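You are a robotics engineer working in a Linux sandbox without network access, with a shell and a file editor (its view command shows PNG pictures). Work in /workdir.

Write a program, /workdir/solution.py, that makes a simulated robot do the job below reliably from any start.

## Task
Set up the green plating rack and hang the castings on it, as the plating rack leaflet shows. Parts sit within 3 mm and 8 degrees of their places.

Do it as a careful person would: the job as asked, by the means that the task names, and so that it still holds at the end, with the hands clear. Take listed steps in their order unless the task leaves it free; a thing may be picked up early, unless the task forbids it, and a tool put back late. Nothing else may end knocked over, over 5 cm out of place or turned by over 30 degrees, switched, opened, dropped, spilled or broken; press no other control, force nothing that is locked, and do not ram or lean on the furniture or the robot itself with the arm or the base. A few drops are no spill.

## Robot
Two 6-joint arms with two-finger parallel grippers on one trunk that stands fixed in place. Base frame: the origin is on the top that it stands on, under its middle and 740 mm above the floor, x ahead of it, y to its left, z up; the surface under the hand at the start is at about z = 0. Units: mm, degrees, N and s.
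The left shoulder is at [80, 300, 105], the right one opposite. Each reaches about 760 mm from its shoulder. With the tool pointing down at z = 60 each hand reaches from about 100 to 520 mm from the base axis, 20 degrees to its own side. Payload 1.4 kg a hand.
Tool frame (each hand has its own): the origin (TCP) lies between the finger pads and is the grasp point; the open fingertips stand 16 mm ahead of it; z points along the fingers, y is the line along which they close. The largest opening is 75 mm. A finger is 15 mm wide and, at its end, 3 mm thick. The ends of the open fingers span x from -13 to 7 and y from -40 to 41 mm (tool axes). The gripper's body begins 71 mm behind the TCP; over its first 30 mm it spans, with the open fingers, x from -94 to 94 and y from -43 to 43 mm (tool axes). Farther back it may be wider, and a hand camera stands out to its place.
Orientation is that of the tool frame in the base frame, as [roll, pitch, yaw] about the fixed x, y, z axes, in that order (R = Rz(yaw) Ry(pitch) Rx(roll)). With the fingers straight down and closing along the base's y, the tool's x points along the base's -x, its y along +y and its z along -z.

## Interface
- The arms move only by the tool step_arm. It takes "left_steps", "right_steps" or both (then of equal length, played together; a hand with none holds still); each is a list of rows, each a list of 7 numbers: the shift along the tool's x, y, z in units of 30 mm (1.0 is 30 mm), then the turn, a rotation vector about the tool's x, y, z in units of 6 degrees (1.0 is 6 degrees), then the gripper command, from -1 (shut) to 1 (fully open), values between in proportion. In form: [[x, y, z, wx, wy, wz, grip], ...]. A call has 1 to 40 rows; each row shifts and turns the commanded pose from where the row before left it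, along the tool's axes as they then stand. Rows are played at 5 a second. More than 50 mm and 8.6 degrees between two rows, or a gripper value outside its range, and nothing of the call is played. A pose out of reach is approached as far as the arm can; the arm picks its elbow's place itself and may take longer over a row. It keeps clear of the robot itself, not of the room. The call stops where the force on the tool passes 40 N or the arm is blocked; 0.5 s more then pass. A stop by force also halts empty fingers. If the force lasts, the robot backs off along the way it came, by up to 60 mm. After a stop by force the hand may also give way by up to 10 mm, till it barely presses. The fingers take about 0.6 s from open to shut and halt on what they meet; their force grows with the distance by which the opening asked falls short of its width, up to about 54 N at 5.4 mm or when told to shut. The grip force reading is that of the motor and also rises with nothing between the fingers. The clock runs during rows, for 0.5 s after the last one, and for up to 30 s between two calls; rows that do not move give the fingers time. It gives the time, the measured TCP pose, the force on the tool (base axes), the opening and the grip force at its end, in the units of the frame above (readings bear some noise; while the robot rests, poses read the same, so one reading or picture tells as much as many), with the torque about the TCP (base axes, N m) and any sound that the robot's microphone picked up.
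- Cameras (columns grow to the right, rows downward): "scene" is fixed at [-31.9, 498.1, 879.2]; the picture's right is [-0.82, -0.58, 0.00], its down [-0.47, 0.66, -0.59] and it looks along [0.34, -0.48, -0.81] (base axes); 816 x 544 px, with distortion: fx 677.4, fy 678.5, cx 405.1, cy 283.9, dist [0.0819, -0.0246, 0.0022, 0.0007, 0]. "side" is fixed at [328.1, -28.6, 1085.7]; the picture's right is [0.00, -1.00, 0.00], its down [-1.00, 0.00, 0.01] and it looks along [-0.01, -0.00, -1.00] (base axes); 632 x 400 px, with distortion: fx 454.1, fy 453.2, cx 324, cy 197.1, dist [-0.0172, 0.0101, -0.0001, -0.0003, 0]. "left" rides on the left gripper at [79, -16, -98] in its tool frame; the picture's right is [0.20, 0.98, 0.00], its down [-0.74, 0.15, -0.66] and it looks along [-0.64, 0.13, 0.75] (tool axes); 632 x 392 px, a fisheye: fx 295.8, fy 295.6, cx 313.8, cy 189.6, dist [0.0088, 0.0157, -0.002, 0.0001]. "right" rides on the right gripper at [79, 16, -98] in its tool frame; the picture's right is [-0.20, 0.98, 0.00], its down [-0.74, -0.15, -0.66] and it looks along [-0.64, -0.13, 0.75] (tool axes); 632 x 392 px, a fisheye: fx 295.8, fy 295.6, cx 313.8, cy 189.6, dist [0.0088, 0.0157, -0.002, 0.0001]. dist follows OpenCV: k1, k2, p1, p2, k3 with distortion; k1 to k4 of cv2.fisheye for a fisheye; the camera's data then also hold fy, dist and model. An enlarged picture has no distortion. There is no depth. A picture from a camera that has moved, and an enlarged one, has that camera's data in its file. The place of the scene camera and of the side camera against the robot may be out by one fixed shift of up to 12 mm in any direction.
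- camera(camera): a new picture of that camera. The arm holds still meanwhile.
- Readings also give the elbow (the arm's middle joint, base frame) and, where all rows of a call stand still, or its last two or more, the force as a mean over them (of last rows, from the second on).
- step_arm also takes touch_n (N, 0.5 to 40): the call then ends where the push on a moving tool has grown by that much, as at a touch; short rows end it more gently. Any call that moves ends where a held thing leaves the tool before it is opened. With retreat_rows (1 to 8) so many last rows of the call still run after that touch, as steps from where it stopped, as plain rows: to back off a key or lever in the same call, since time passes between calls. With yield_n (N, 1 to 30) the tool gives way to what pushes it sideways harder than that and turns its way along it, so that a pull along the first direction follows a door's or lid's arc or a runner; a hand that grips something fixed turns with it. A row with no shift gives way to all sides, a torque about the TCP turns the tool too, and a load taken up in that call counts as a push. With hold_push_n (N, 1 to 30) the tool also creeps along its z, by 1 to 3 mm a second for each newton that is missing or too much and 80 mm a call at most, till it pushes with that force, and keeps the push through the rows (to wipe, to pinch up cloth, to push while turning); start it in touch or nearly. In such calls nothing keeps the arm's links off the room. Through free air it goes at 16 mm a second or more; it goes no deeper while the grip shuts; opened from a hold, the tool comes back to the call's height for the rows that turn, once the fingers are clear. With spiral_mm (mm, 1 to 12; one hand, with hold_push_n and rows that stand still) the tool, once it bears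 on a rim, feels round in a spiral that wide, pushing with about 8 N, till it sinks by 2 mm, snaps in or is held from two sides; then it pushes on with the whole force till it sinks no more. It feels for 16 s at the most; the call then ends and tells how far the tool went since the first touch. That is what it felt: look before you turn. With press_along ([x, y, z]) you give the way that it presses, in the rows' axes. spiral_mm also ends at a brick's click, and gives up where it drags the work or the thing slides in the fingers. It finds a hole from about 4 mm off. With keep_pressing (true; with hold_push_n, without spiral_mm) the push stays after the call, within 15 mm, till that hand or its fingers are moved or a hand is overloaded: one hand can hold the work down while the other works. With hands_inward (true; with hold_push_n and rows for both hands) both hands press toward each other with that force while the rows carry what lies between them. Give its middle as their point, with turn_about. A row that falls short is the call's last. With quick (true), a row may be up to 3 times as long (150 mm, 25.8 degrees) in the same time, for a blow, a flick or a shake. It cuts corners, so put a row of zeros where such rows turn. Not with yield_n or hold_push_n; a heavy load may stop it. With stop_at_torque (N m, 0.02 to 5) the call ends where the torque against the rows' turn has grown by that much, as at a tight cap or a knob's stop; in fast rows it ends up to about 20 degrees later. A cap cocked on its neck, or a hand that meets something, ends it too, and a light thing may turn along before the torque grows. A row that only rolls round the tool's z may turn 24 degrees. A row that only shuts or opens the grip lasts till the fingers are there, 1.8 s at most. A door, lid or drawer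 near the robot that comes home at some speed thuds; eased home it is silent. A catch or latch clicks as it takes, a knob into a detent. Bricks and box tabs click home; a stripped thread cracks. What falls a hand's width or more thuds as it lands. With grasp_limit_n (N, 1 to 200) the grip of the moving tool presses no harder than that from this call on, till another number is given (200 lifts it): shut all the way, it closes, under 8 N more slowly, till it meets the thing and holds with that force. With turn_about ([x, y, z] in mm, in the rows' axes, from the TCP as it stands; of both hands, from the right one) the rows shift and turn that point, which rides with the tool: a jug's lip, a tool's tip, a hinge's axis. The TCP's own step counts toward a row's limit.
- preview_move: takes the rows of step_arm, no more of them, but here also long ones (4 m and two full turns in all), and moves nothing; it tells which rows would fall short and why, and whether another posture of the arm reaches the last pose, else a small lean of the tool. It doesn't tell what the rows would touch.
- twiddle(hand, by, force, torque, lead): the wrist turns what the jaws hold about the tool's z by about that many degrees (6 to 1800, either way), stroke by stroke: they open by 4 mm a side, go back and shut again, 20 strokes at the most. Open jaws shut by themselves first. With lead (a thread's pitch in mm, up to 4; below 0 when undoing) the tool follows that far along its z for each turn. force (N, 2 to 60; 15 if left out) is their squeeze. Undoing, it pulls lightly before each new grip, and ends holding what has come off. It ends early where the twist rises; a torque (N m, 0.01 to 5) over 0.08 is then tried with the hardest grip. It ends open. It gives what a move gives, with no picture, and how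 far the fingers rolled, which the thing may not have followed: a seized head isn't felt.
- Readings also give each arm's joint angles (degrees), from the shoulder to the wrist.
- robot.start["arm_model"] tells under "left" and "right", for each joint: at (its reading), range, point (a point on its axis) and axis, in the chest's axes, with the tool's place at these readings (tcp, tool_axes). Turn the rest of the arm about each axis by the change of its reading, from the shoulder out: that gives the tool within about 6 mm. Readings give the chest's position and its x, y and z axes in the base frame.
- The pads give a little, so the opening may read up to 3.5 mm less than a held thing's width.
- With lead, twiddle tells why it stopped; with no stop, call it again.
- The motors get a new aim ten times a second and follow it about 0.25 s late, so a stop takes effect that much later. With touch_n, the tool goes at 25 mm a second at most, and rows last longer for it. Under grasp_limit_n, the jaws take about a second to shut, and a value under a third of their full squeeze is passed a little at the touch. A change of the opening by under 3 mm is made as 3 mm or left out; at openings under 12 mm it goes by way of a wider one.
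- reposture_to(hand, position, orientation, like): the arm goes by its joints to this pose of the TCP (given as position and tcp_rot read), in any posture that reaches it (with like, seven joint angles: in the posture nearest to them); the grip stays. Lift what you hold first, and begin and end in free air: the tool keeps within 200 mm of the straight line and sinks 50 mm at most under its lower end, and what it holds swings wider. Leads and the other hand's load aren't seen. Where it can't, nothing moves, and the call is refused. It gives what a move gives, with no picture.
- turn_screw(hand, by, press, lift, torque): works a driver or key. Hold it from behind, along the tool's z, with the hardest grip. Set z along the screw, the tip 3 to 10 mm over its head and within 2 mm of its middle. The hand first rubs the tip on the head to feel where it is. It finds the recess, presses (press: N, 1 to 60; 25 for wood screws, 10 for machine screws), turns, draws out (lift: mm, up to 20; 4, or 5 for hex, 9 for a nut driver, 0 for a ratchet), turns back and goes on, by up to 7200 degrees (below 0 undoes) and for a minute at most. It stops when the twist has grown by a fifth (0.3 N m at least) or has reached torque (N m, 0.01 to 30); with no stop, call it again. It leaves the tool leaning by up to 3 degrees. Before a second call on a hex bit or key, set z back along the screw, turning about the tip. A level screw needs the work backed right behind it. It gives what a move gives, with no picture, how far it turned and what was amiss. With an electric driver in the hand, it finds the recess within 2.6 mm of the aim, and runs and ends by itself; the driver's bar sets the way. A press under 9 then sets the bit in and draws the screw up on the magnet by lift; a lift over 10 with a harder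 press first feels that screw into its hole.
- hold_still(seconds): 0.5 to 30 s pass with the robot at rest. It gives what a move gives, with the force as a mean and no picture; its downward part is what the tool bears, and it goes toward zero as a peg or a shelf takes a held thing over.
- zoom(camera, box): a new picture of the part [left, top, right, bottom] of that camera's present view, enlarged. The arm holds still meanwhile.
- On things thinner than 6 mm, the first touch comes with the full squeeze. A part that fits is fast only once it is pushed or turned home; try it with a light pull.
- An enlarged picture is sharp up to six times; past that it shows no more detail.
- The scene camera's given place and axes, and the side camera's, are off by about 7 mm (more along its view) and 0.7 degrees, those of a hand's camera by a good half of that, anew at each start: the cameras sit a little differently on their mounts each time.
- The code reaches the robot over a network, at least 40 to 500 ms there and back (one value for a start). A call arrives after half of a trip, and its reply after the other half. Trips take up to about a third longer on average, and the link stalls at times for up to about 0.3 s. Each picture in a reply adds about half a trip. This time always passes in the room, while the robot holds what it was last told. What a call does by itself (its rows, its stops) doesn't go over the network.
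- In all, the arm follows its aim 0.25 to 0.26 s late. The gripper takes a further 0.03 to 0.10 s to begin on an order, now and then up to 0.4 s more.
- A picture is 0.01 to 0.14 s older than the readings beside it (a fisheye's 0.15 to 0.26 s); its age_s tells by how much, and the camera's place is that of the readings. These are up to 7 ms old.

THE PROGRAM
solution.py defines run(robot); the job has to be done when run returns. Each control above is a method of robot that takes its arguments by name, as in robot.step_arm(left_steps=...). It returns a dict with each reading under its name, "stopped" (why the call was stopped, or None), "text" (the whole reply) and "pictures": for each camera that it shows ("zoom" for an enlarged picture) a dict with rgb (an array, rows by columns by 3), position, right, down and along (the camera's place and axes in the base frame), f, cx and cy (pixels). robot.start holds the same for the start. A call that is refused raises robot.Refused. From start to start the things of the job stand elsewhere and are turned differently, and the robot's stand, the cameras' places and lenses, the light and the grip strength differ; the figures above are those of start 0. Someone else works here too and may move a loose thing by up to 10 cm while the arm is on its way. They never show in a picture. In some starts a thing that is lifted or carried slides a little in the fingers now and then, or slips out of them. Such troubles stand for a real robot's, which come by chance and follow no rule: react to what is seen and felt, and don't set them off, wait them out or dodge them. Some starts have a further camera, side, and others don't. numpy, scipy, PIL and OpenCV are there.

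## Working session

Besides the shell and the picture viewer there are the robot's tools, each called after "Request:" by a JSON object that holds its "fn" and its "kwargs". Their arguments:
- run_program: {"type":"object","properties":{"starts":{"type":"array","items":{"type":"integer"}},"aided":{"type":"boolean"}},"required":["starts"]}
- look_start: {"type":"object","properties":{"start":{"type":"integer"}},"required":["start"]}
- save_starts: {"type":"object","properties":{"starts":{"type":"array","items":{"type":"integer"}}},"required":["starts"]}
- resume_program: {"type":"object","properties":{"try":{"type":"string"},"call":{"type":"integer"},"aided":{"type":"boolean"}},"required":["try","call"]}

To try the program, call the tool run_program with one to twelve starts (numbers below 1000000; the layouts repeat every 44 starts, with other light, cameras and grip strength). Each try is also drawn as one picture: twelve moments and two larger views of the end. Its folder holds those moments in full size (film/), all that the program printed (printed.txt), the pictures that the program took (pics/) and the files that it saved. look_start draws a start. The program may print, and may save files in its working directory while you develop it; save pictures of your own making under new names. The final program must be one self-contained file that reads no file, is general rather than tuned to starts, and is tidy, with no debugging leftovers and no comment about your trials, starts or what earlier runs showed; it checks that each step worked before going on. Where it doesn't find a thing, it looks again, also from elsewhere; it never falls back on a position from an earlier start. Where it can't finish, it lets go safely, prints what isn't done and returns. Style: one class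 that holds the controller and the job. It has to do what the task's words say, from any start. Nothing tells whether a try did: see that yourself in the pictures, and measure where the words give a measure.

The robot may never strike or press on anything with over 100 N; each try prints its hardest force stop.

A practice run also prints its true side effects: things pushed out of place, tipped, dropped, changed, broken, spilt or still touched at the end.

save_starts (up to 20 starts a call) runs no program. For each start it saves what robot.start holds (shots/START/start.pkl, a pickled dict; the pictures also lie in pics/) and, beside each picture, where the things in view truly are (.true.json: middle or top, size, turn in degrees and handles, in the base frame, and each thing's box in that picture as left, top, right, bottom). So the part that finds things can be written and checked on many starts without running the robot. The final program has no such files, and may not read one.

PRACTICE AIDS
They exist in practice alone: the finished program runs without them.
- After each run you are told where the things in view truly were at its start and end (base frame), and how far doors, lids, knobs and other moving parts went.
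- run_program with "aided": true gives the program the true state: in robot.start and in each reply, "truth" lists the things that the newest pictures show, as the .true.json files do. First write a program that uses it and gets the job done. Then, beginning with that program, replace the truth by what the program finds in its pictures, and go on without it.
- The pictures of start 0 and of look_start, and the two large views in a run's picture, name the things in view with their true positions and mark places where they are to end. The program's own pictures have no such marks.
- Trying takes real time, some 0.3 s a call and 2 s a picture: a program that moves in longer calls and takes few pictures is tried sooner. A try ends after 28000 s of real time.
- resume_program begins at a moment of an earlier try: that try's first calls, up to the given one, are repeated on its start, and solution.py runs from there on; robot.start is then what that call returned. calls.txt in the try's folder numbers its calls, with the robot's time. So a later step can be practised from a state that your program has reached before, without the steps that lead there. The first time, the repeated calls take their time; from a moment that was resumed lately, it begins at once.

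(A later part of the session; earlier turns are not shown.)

View /workdir/m.png

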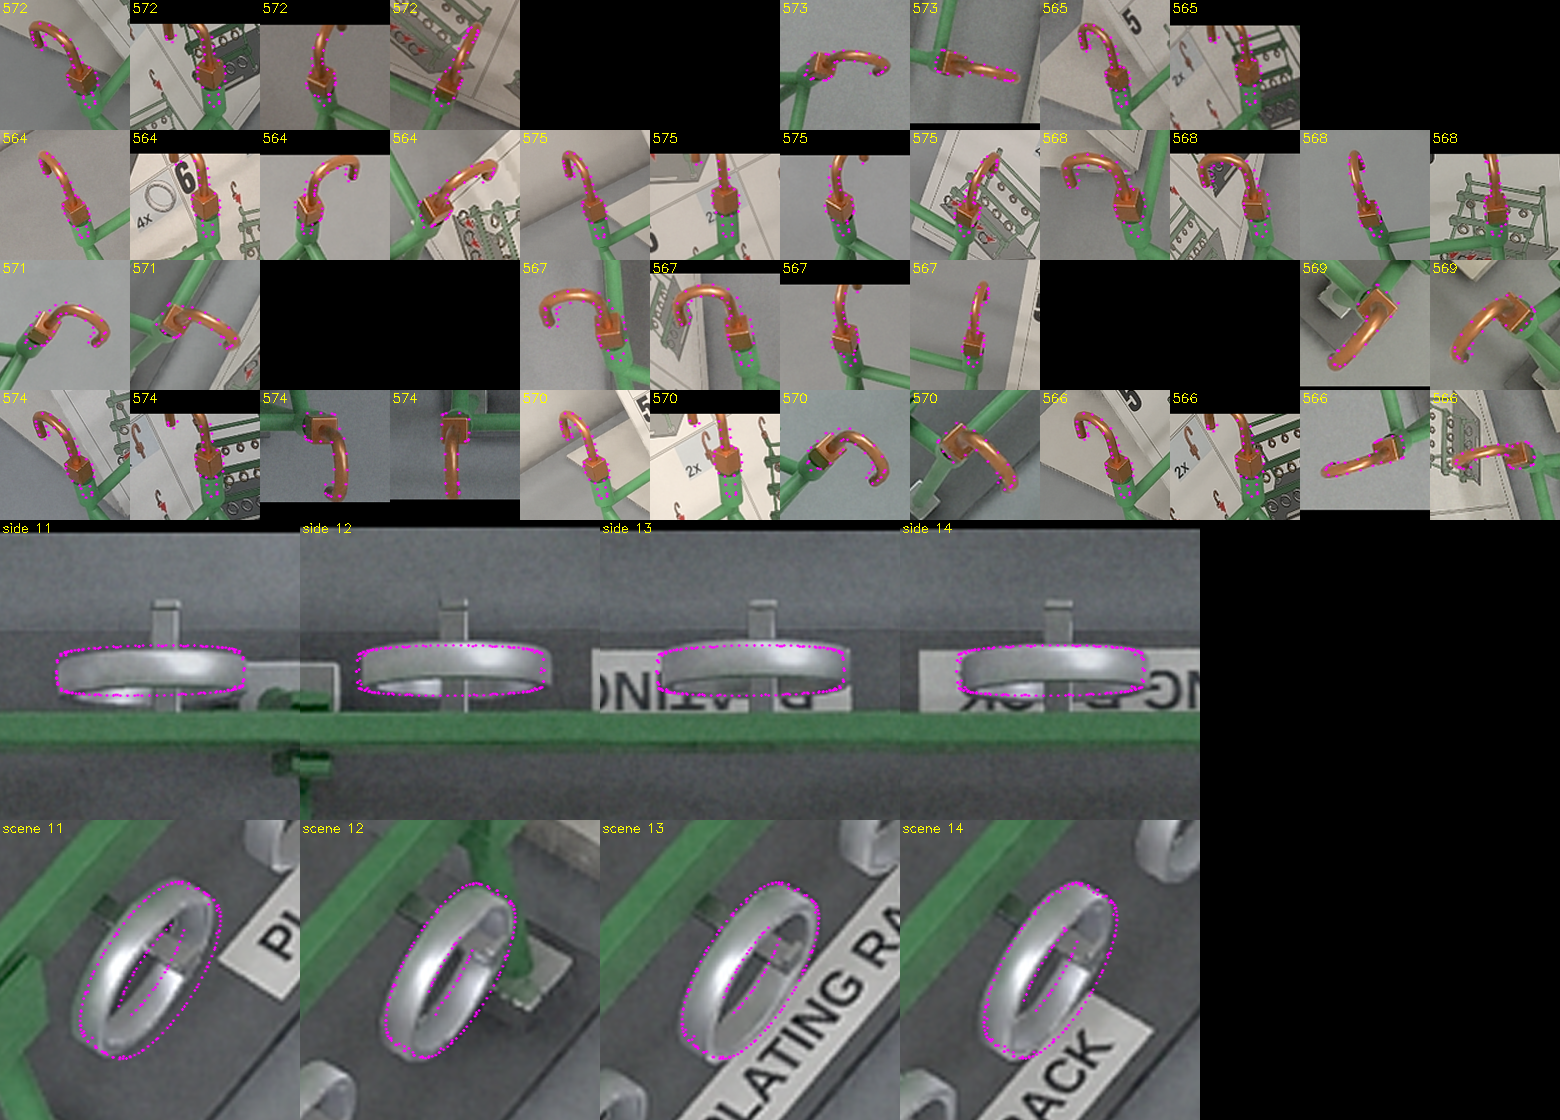

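View /workdir/runs/067_start575/film.png

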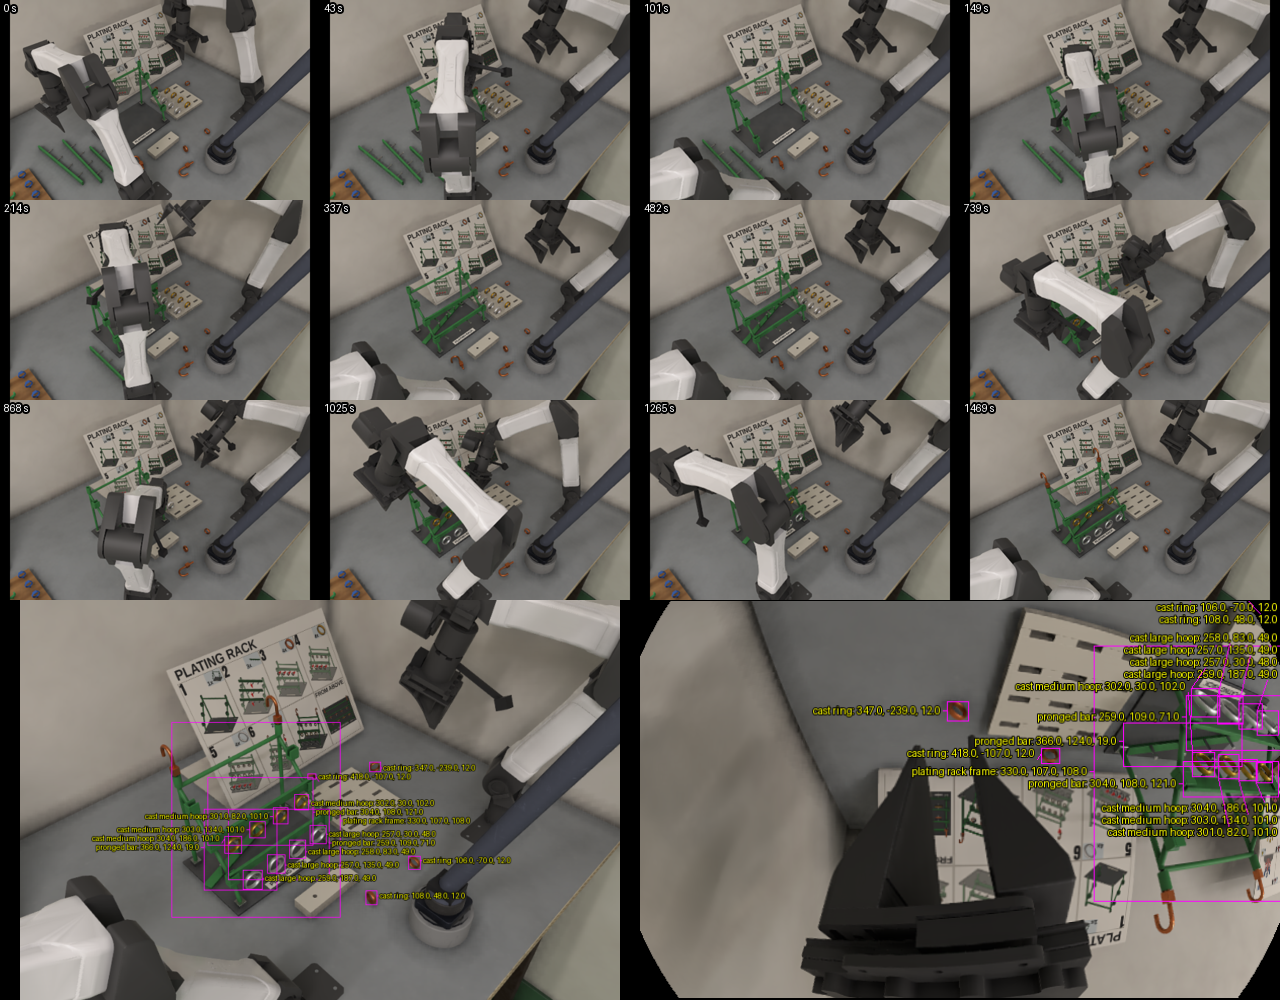

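```bash
cd /workdir && cat src/p1.py && wc -l src/p*.py && grep -n "def " src/p3.py src/p4.py src/p5.py | cut -c1-140
```

```text
# ---------------------------------------------------------------- shapes
# A shape has edges (rows of point, tangent, two limits for the outward normal, radius), convex hulls that
# paint it into a picture, and rounded boxes (pose, half sizes and radius) for keeping clear of it.

CORNERS = np.array(list(itertools.product((-1., 1.), repeat=3)))


def edge_rows(points, tangent, limit_a=0., limit_b=0., radius=0.):
    rows = np.zeros((len(points), 13))
    rows[:, :3], rows[:, 3:6], rows[:, 6:9], rows[:, 9:12], rows[:, 12] = points, tangent, limit_a, limit_b, radius
    return rows


def dotted(a, b, spacing):
    count = max(1, round(norm(b - a) / spacing))
    return a + (b - a) * ((np.arange(count) + .5) / count)[:, None]


def convex(points, spacing=3., radius=0.):
    points = np.array(points, float)
    hull, edges = ConvexHull(points), []
    for i, neighbours in enumerate(hull.neighbors):
        for j in neighbours[neighbours > i]:
            m, n = hull.equations[[i, j], :3]
            if m @ n < .9999:
                a, b = points[np.intersect1d(hull.simplices[i], hull.simplices[j])]
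                edges.append(edge_rows(dotted(a, b, spacing), unit(b - a), m - n * (m @ n), n - m * (m @ n), radius))
    return Bag(edges=np.vstack(edges), hulls=[points], boxes=[])


def brick(corner_a, corner_b, spacing=3., radius=.5):
    middle, half = np.add(corner_a, corner_b) / 2, abs(np.subtract(corner_a, corner_b)) / 2 - radius
    return Bag(edges=convex(middle + CORNERS * half, spacing, radius).edges,
               hulls=[middle + CORNERS * (half + .7 * radius)], boxes=[(frame(*middle), [*half, radius])])


def rod(a, b, radius, spacing=4., ends=False):
    a, b = np.array(a, float), np.array(b, float)
    pose, along = frame(*(a + b) / 2), unit(b - a)
    first = unit(np.cross(along, np.eye(3)[np.argmin(abs(along))]))
    pose[:3, :3] = np.array([first, np.cross(along, first), along]).T
    angles = np.arange(16)[:, None] * np.pi / 8
    spokes = np.cos(angles) * pose[:3, 0] + np.sin(angles) * pose[:3, 1]
    edges = [edge_rows(dotted(a, b, spacing), along, radius=radius)]
    if ends:
        edges += [edge_rows(end + radius * spokes, np.cross(along, spokes), way, spokes)
                  for end, way in ((a, -along), (b, along))]
    size = [radius / 4, radius / 4, max(0, norm(b - a) / 2 - .75 * radius), .75 * radius]
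    return Bag(edges=np.vstack(edges), hulls=[np.vstack([a + radius * spokes, b + radius * spokes])],
               boxes=[(pose, size if ends else [0, 0, norm(b - a) / 2, radius])])


def union(pieces, colour, coloured_from=-np.inf, sheen=0.):
    """A shape that is bare up to x = coloured_from; its tall faces look grey at angles with a sine below `sheen`."""
    boxes = [box for piece in pieces for box in piece.boxes]
    hulls = np.array([np.resize(hull, (32, 3)) for piece in pieces for hull in piece.hulls])
    low, high = hulls.min((0, 1)), hulls.max((0, 1))
    edges = np.vstack([piece.edges for piece in pieces])
    sparse = np.unique((edges[:, :3] / 6).round(), axis=0, return_index=True)[1]
    return Bag(edges=edges, hulls=hulls, colour=colour, coloured_from=coloured_from, sheen=sheen,
               middle=(low + high) / 2, half=(high - low) / 2, balls=edges[sparse][:, [0, 1, 2, 12]],
               box_poses=np.array([inv(pose) for pose, _ in boxes]), box_sizes=np.array([size for _, size in boxes]))


# The rack's frame has its origin under the middle of its plate, x to the back and y to the left.
POCKETS = [(-59.9, 77.06), (-14.9, 127.06), (30.1, 177.06)]  # x and top, from the low bar to the top bar
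POCKET_DEPTH = 15.
PLATE = np.array([85., 125., 4.])  # half its length and width, and its thickness
POST_X, POST_Y, POST_TOP = 64., 108., 215.
PRONGS = (-78., -26., 26., 78.)
RADIUS = {'ring': 11.7, 'medium hoop': 15., 'large hoop': 18.}
WALL = 2.3


def rack_shape():
    pieces = [rod([63.9, -POST_Y, 190.3], [63.9, POST_Y, 190.3], 3.7)]
    rail_tops = [(x + 5.8, top - 19) for x, top in POCKETS[1:]] + [(67.2, 187.3)]
    for side in (-1, 1):
        y = side * POST_Y
        pieces += [rod([POST_X, y, 12], [POST_X, y, 193], 3.77), rod([-69.2, y, 12], [-58.4, y, 58], 3.77),
                   rod([POST_X, y, 193.3], [POST_X, y, POST_TOP], 6.76, 2, ends=True)]
        for (x, top), (rail_x, rail_z) in zip(POCKETS, rail_tops):
            pieces += [brick([x - 7.46, side * 100.1, top - 22.7], [x + 7.46, side * 119.8, top]),
                       rod([x + 6.3, y, top - 19], [rail_x, y, rail_z], 3.77)]
        for x in (-70, POST_X):
            pieces[0].boxes += brick([x - 8, y - 8, 0], [x + 8, y + 8, 10]).boxes
    pieces[0].boxes += brick(PLATE * [-1, -1, -2], PLATE).boxes
    return union(pieces, 'green')


def bar_shape(with_body, with_prongs):
    """Origin in its middle, y along it, prongs toward -x; with the edges of its green body, its bare prongs or both."""
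    body = [brick([-3, -115.5, -9], [3, 115.5, 9], 2, .9)]
    prongs = [brick([-25, y - 2.5, -9], [end, y + 2.5, top], 1.5, .2)
              for y in PRONGS for end, top in ((-3, -7), (-23.4, -3.5))]
    for piece in body * (not with_body) + prongs * (not with_prongs):
        piece.edges = piece.edges[:0]
    shape = union(body + prongs, 'green', -3.1, .27 * with_prongs)
    shape.balls = np.vstack([shape.balls, [[x, y, -6.5, 2.5] for x in (-22.5, -13) for y in PRONGS]])
    return shape


def casting_shape(radius, colour):
    """Origin in the middle, axis along x.  The more its rim mirrors the room, the smaller it looks."""
    scale = {'copper': 1.006, 'gold': 1.002, 'silver': .995}[colour]
    section = [(way * x, scale * (radius - depth)) for way in (-1, 1)
               for x, depth in ((3.3, WALL), (3.55, 1.4), (3.15, .35), (1.1, 0))]
    angles = np.linspace(0, 2 * np.pi, 25)
    pieces = [convex([[x, r * np.cos(a), r * np.sin(a)] for x, r in section for a in pair], 1.6)
              for pair in zip(angles, angles[1:])]
    pieces[0].boxes = [(frame(rx=angle), [2.5, radius - 1, .4 * radius - 1, 1]) for angle in (0, 45, 90, 135)]
    return union(pieces, colour)


def hook_shape():
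    """Origin in the middle of the collar, stem toward -z, curl toward +x."""
    curl = [[13 - 13 * np.cos(a), 0, 26 + 13 * np.sin(a)] for a in np.linspace(0, np.pi, 9)]
    wire = [[0, 0, 6.9]] + curl
    pieces = [brick([-5.9, -5.9, -6.9], [5.9, 5.9, 6.9], 1.5), rod([0, 0, -23.8], [0, 0, -6.9], 2.9, 1.5, ends=True),
              rod(curl[-1], [26, 0, 16], 2.75, 1.5, ends=True)]
    return union(pieces + [rod(a, b, 2.75, 1.5) for a, b in zip(wire, wire[1:])], 'copper')


SHAPES = {'frame': rack_shape(), 'bar': bar_shape(True, False), 'prongs': bar_shape(False, True), 'hook': hook_shape(),
          'ring': casting_shape(RADIUS['ring'], 'copper'),
          'medium hoop': casting_shape(RADIUS['medium hoop'], 'gold'),
          'large hoop': casting_shape(RADIUS['large hoop'], 'silver'),
          'tray': union([brick([-80, -76, 0], [80, 76, 12])], 'pale'),
          'block': union([brick([-60, -20, 0], [60, 20, 20])], 'pale')}
CLOSE_UPS = {**SHAPES, 'bar': bar_shape(True, True)}

# A finger's cross-sections in the tool frame, less their rounding: z, from x, to x, inner and outer face.
FINGER = np.array([[15.3, -2.9, 5.8, .76, 2.3], [6, -11.8, 6.3, .65, 3.8], [-8, -22.6, 6.2, .8, 6],
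                   [-22, -34.8, 7, 1.6, 10.1], [-36, -50.2, 6.8, 3.2, 16.4], [-52, -94, 7.3, 3.2, 26],
                   [-66, -94, 7.3, 3.2, 27]])
FINGER_ROUNDING = .7


@functools.lru_cache
def hand_shape(opening):
    """The hand as its own camera sees it, with the edges of the fingers' ends."""
    pieces = [convex([[x, way * (opening / 2 + y), cut[0]] for cut in pair for x in cut[1:3] for y in cut[3:]],
                     1.5, FINGER_ROUNDING) for way in (-1, 1) for pair in zip(FINGER, FINGER[1:])]
    shape = union(pieces + [brick([-94, -66, -88], [9, 66, -58])], 'dark')
    shape.edges = shape.edges[shape.edges[:, 2] > -33]
    return shape


@functools.lru_cache
def hand_balls(side, opening):
    """Balls (x, y, z, radius) that cover the hand, with a margin that grows away from the fingertips."""
    balls = []
    for z in (15.3, 11.5, 7, 1, -6, -15, -25, -36, -44, -52, -64):
        low, high, inner, outer = (np.interp(-z, -FINGER[:, 0], FINGER[:, k]) for k in range(1, 5))
        margin = FINGER_ROUNDING + .08 * (16 - z)
        balls += [[x, way * (opening / 2 + y), z, margin] for way in (-1, 1) for y in (inner, outer)
                  for x in np.linspace(low, high, 2 + int((high - low) / (7 + 2 * margin)))]
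    balls += [[x, y, -74, 20] for x in np.linspace(-83, -4, 5) for y in np.linspace(-32, 32, 4)]
    balls += [[-44, 0, z, 42] for z in (-105, -135, -166)]
    balls += [[-15 + 103 * k, -18 * side * k, -120 + 12 * k, 16] for k in np.linspace(0, .8, 6)]
    return np.array(balls + [[88, -18 * side, -108, 24]])


def link_balls(frames):
    """Balls that cover an arm from its foot to its wrist, and the motor that stands out there."""
    at = frames[:, :3, 3]
    spine = [at[0] * [1, 1, .4], at[1], at[2], apply(frames[2], [-60, 0, 50]), at[3], at[4]]
    return np.array([[*(a + (b - a) * k), 50] for a, b in zip(spine, spine[1:])
                     for k in np.linspace(0, 1, 2 + int(norm(b - a) / 45))]
                    + [[*apply(frames[4], [-out, 0, 0]), 43] for out in (42, 68)])


def box_distance(points, half):
    outside = abs(points) - half
    return norm(np.maximum(outside, 0), axis=-1) + np.minimum(outside.max(-1), 0)


def gap_to(shape, pose, balls, enough):
    """The least distance from the balls to a shape, or `enough` where it is more."""
    points = (balls[:, :3] - pose[:3, 3]) @ pose[:3, :3]
    near = box_distance(points - shape.middle, shape.half) - balls[:, 3] < enough + shape.half.max() / 5
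    if not near.any():
        return enough
    local = points[near] @ shape.box_poses[:, :3, :3].transpose(0, 2, 1) + shape.box_poses[:, None, :3, 3]
    sizes = shape.box_sizes[:, None]
    return min(enough, (box_distance(local, sizes[..., :3]) - sizes[..., 3] - balls[near, 3]).min())

   125 src/p0.py
   188 src/p1.py
   349 src/p2.py
   529 src/p3.py
   504 src/p4.py
   741 src/p5.py
  2436 total
src/p3.py:4:def seats():
src/p3.py:9:    def seat(kind, pose, base=None):
src/p3.py:21:def resting(kind):
src/p3.py:30:def propped(pose):
src/p3.py:36:def toppled_casting(view, kind, pose, hidden, rival):
src/p3.py:46:def grasp(at, tilt, pad_x, pad_z, width, cost, askew=np.eye(4)):
src/p3.py:55:def righted(way):
src/p3.py:59:def released_at(kind, pose, way):
src/p3.py:69:def grasps(kind):
src/p3.py:87:def shifting_grasps(kind):
src/p3.py:115:def likenesses(kind):
src/p3.py:161:def map_cells(points):
src/p3.py:166:def cheapest(options):
src/p3.py:177:    def __init__(self, robot):
src/p3.py:206:    def given_pose(lens):
src/p3.py:211:    def new_arm(self, name, side, part):
src/p3.py:224:    def read(self, reply):
src/p3.py:234:    def tool_pose(self, arm, q=None, errors=None):
src/p3.py:241:    def solve(self, arm, pose):
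src/p3.py:250:    def lag_terms(arm, q, way):
src/p3.py:260:    def lag(self, arm, q, way):
src/p3.py:264:    def learn_lag(self, arm, way):
src/p3.py:274:    def play_rows(self, arm, aims, **options):
src/p3.py:293:    def drive(self, arm, path, pace=30., free=True):
src/p3.py:314:    def glide(self, arm, poses, pace=8., free=True):
src/p3.py:326:    def settle(self, arm, target, about, tolerance, free=True):
src/p3.py:348:    def set_grip(self, arm, opening):
src/p3.py:353:    def get_in_step(self, arm, afresh=False):
src/p3.py:373:    def body_balls(self, arm, q, tool, opening, first_link=10):
src/p3.py:377:    def other(self, arm):
src/p3.py:380:    def robot_balls(self, arms):
src/p3.py:387:    def body_gap(self, arm, q):
src/p3.py:394:    def clutter_gap(self, balls, cautious):
src/p3.py:400:    def gaps(self, balls, others, ignored=(), enough=10., cautious=False):
src/p3.py:415:    def gap(self, *arguments, **options):
src/p3.py:418:    def gaps_at(self, arm, q, others, cautious):
src/p3.py:428:    def route(self, arm, goal, margin, cautious=False):
src/p3.py:444:        def has_room(q):
src/p3.py:454:        def is_clear(a, b):
src/p3.py:471:    def travel(self, arm, goal, grip=None, insist=True):
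src/p3.py:486:    def idle_swing(arm, rack):
src/p3.py:490:    def stand_by(self, arm, postures, others=None, insist=True):
src/p3.py:497:    def park(self, arm, swing=None, others=None, insist=True):
src/p3.py:503:    def uncover(self, place):
src/p3.py:510:        def cost(arm, q):
src/p3.py:518:    def room_for(self, arm, tool):
src/p3.py:523:    def make_way(self, arm, tool):
src/p4.py:3:    def camera_pose(self, name):
src/p4.py:9:    def raw_pixels(self, name, points):
src/p4.py:19:    def take_view(self, name, middle, size, focal_limit=np.inf, before=None):
src/p4.py:33:    def robot_mask(self, view, postures=None, before=None):
src/p4.py:46:    def look_at(self, name, points, margin, detail=5):
src/p4.py:58:    def wide_views(self, name):
src/p4.py:63:    def masked(self, view, *shown, margin=2):
src/p4.py:71:    def masked_for(self, view, part):
src/p4.py:81:    def carry_along(self):
src/p4.py:93:    def doubt_rack(self, shift, turn):
src/p4.py:96:    def move_rack_to(self, pose):
src/p4.py:101:    def find_rack(self):
src/p4.py:115:    def check_rack(self):
src/p4.py:124:    def gauge_shape(self):
src/p4.py:133:    def error_rows(self, pose_for):
src/p4.py:139:    def correct_arm(self, arm, seen, surveyed):
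src/p4.py:149:    def sight_rack(self, arm, near=None):
src/p4.py:163:        def seen(errors):
src/p4.py:190:    def sight_fingers(self, arm):
src/p4.py:206:    def viewpoints(self, arm):
src/p4.py:225:    def calibrate_arm(self, arm):
src/p4.py:240:    def gauged_view(self, name):
src/p4.py:251:    def loose(self, kind):
src/p4.py:254:    def seated(self, kind):
src/p4.py:257:    def missing(self, kind):
src/p4.py:260:    def is_wanted(self, kind, pose):
src/p4.py:265:    def note(self, kind, pose):
src/p4.py:268:    def note_seated(self, thing):
src/p4.py:272:    def forget(self, thing):
src/p4.py:278:    def top_under(self, point):
src/p4.py:284:    def identify(self, view, kind, blob):
src/p4.py:293:        def on_patch(pose):
src/p4.py:322:    def tray_places(self, wide):
src/p4.py:330:    def find_tray(self, wide):
src/p4.py:356:    def find_block(self, wide):
src/p4.py:372:    def silver_blobs(self, wide):
src/p4.py:382:    def warm_blobs(self, wide):
src/p4.py:391:    def find_parts(self, wide):
src/p4.py:414:    def clutter_at(self, point):
src/p4.py:419:    def seen_cells(self, masks):
src/p4.py:423:    def map_walls(self):
src/p4.py:433:    def map_clutter(self):
src/p4.py:453:    def overview(self, name):
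src/p4.py:461:    def survey(self):
src/p4.py:485:    def raise_arm(self, arm):
src/p4.py:490:    def get_ready(self):
src/p5.py:3:    def way_in(self, kind, tool, on_rack):
src/p5.py:16:    def best_reach(self, arm, kind, pose, grasp, on_rack, ignored=None):
src/p5.py:59:    def best_turn(self, seat, yaw):
src/p5.py:70:    def best_seating(self, arm, seat, grasp):
src/p5.py:79:    def best_release(self, arm, thing, pose, grasp):
src/p5.py:84:    def free_places(self, thing):
src/p5.py:98:    def tries_with(self, arm, grasp, pose):
src/p5.py:104:    def plan(self, seat):
src/p5.py:110:        def picks(thing, pose, choices):
src/p5.py:138:    def sight_part(self, arm, thing, near, first):
src/p5.py:175:    def holds_well(arm):
src/p5.py:178:    def sight_held(self, arm, view=None, margin=.12):
src/p5.py:190:        def tipped(tip, turns):
src/p5.py:205:    def watch(self, arm, thing, tool):
src/p5.py:214:        def promise(q):
src/p5.py:220:        def merit(q):
src/p5.py:243:    def sight_at_rack(self, arm, thing, free=False):
src/p5.py:276:    def refit(self, view, shape, thing, found, first_view):
src/p5.py:287:    def pick(self, arm, thing, grasp):
src/p5.py:297:        def way():
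src/p5.py:330:    def lift(self, arm):
src/p5.py:344:    def let_go(self, arm):
src/p5.py:356:    def back_out(self, arm):
src/p5.py:367:    def touch_down(self, arm, target):
src/p5.py:376:    def set_down(self, arm, places):
src/p5.py:406:    def bring(self, arm, place, tolerance=None, about=np.eye(4), look=False, pace=6., free=True):
src/p5.py:423:    def held_miss(self, arm, place, about=np.eye(4)):
src/p5.py:428:    def lay_bar(self, arm, place):
src/p5.py:433:        def tilted(along, up, tilt):
src/p5.py:443:    def hang_casting(self, arm, place):
src/p5.py:454:    def dip_hook(self, arm, place):
src/p5.py:466:    def plant_hook(self, arm, place):
src/p5.py:473:    def seat_part(self, arm, seat):
src/p5.py:504:    def seat_miss(self, seat):
src/p5.py:510:    def inspect(self, arm, seat):
src/p5.py:517:    def remeasure(self, thing, views):
src/p5.py:539:    def review_seat(self, seat, views):
src/p5.py:552:    def look_closer(self, thing):
src/p5.py:569:    def review(self):
src/p5.py:583:    def turn_hook(self, seat):
src/p5.py:600:    def best_hold(self, thing):
src/p5.py:610:    def take_hold(self, seat):
src/p5.py:616:    def shift_casting(self, seat):
src/p5.py:625:    def take_out(self, seat):
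src/p5.py:631:    def is_done(self, seat, limits=(2.2, 5.5)):
src/p5.py:634:    def bears_castings(self, seat):
src/p5.py:637:    def needs_work(self, seat):
src/p5.py:641:    def fetch(self, seat):
src/p5.py:664:    def work_on(self, seat):
src/p5.py:676:    def free_hand(self, arm):
src/p5.py:688:    def unload(self, arm):
src/p5.py:697:    def attempt(self, step, *arguments, tries=1):
src/p5.py:707:    def complete(self, seats):
src/p5.py:719:    def recover(self):
src/p5.py:725:    def run(self):
src/p5.py:740:def run(robot):
```

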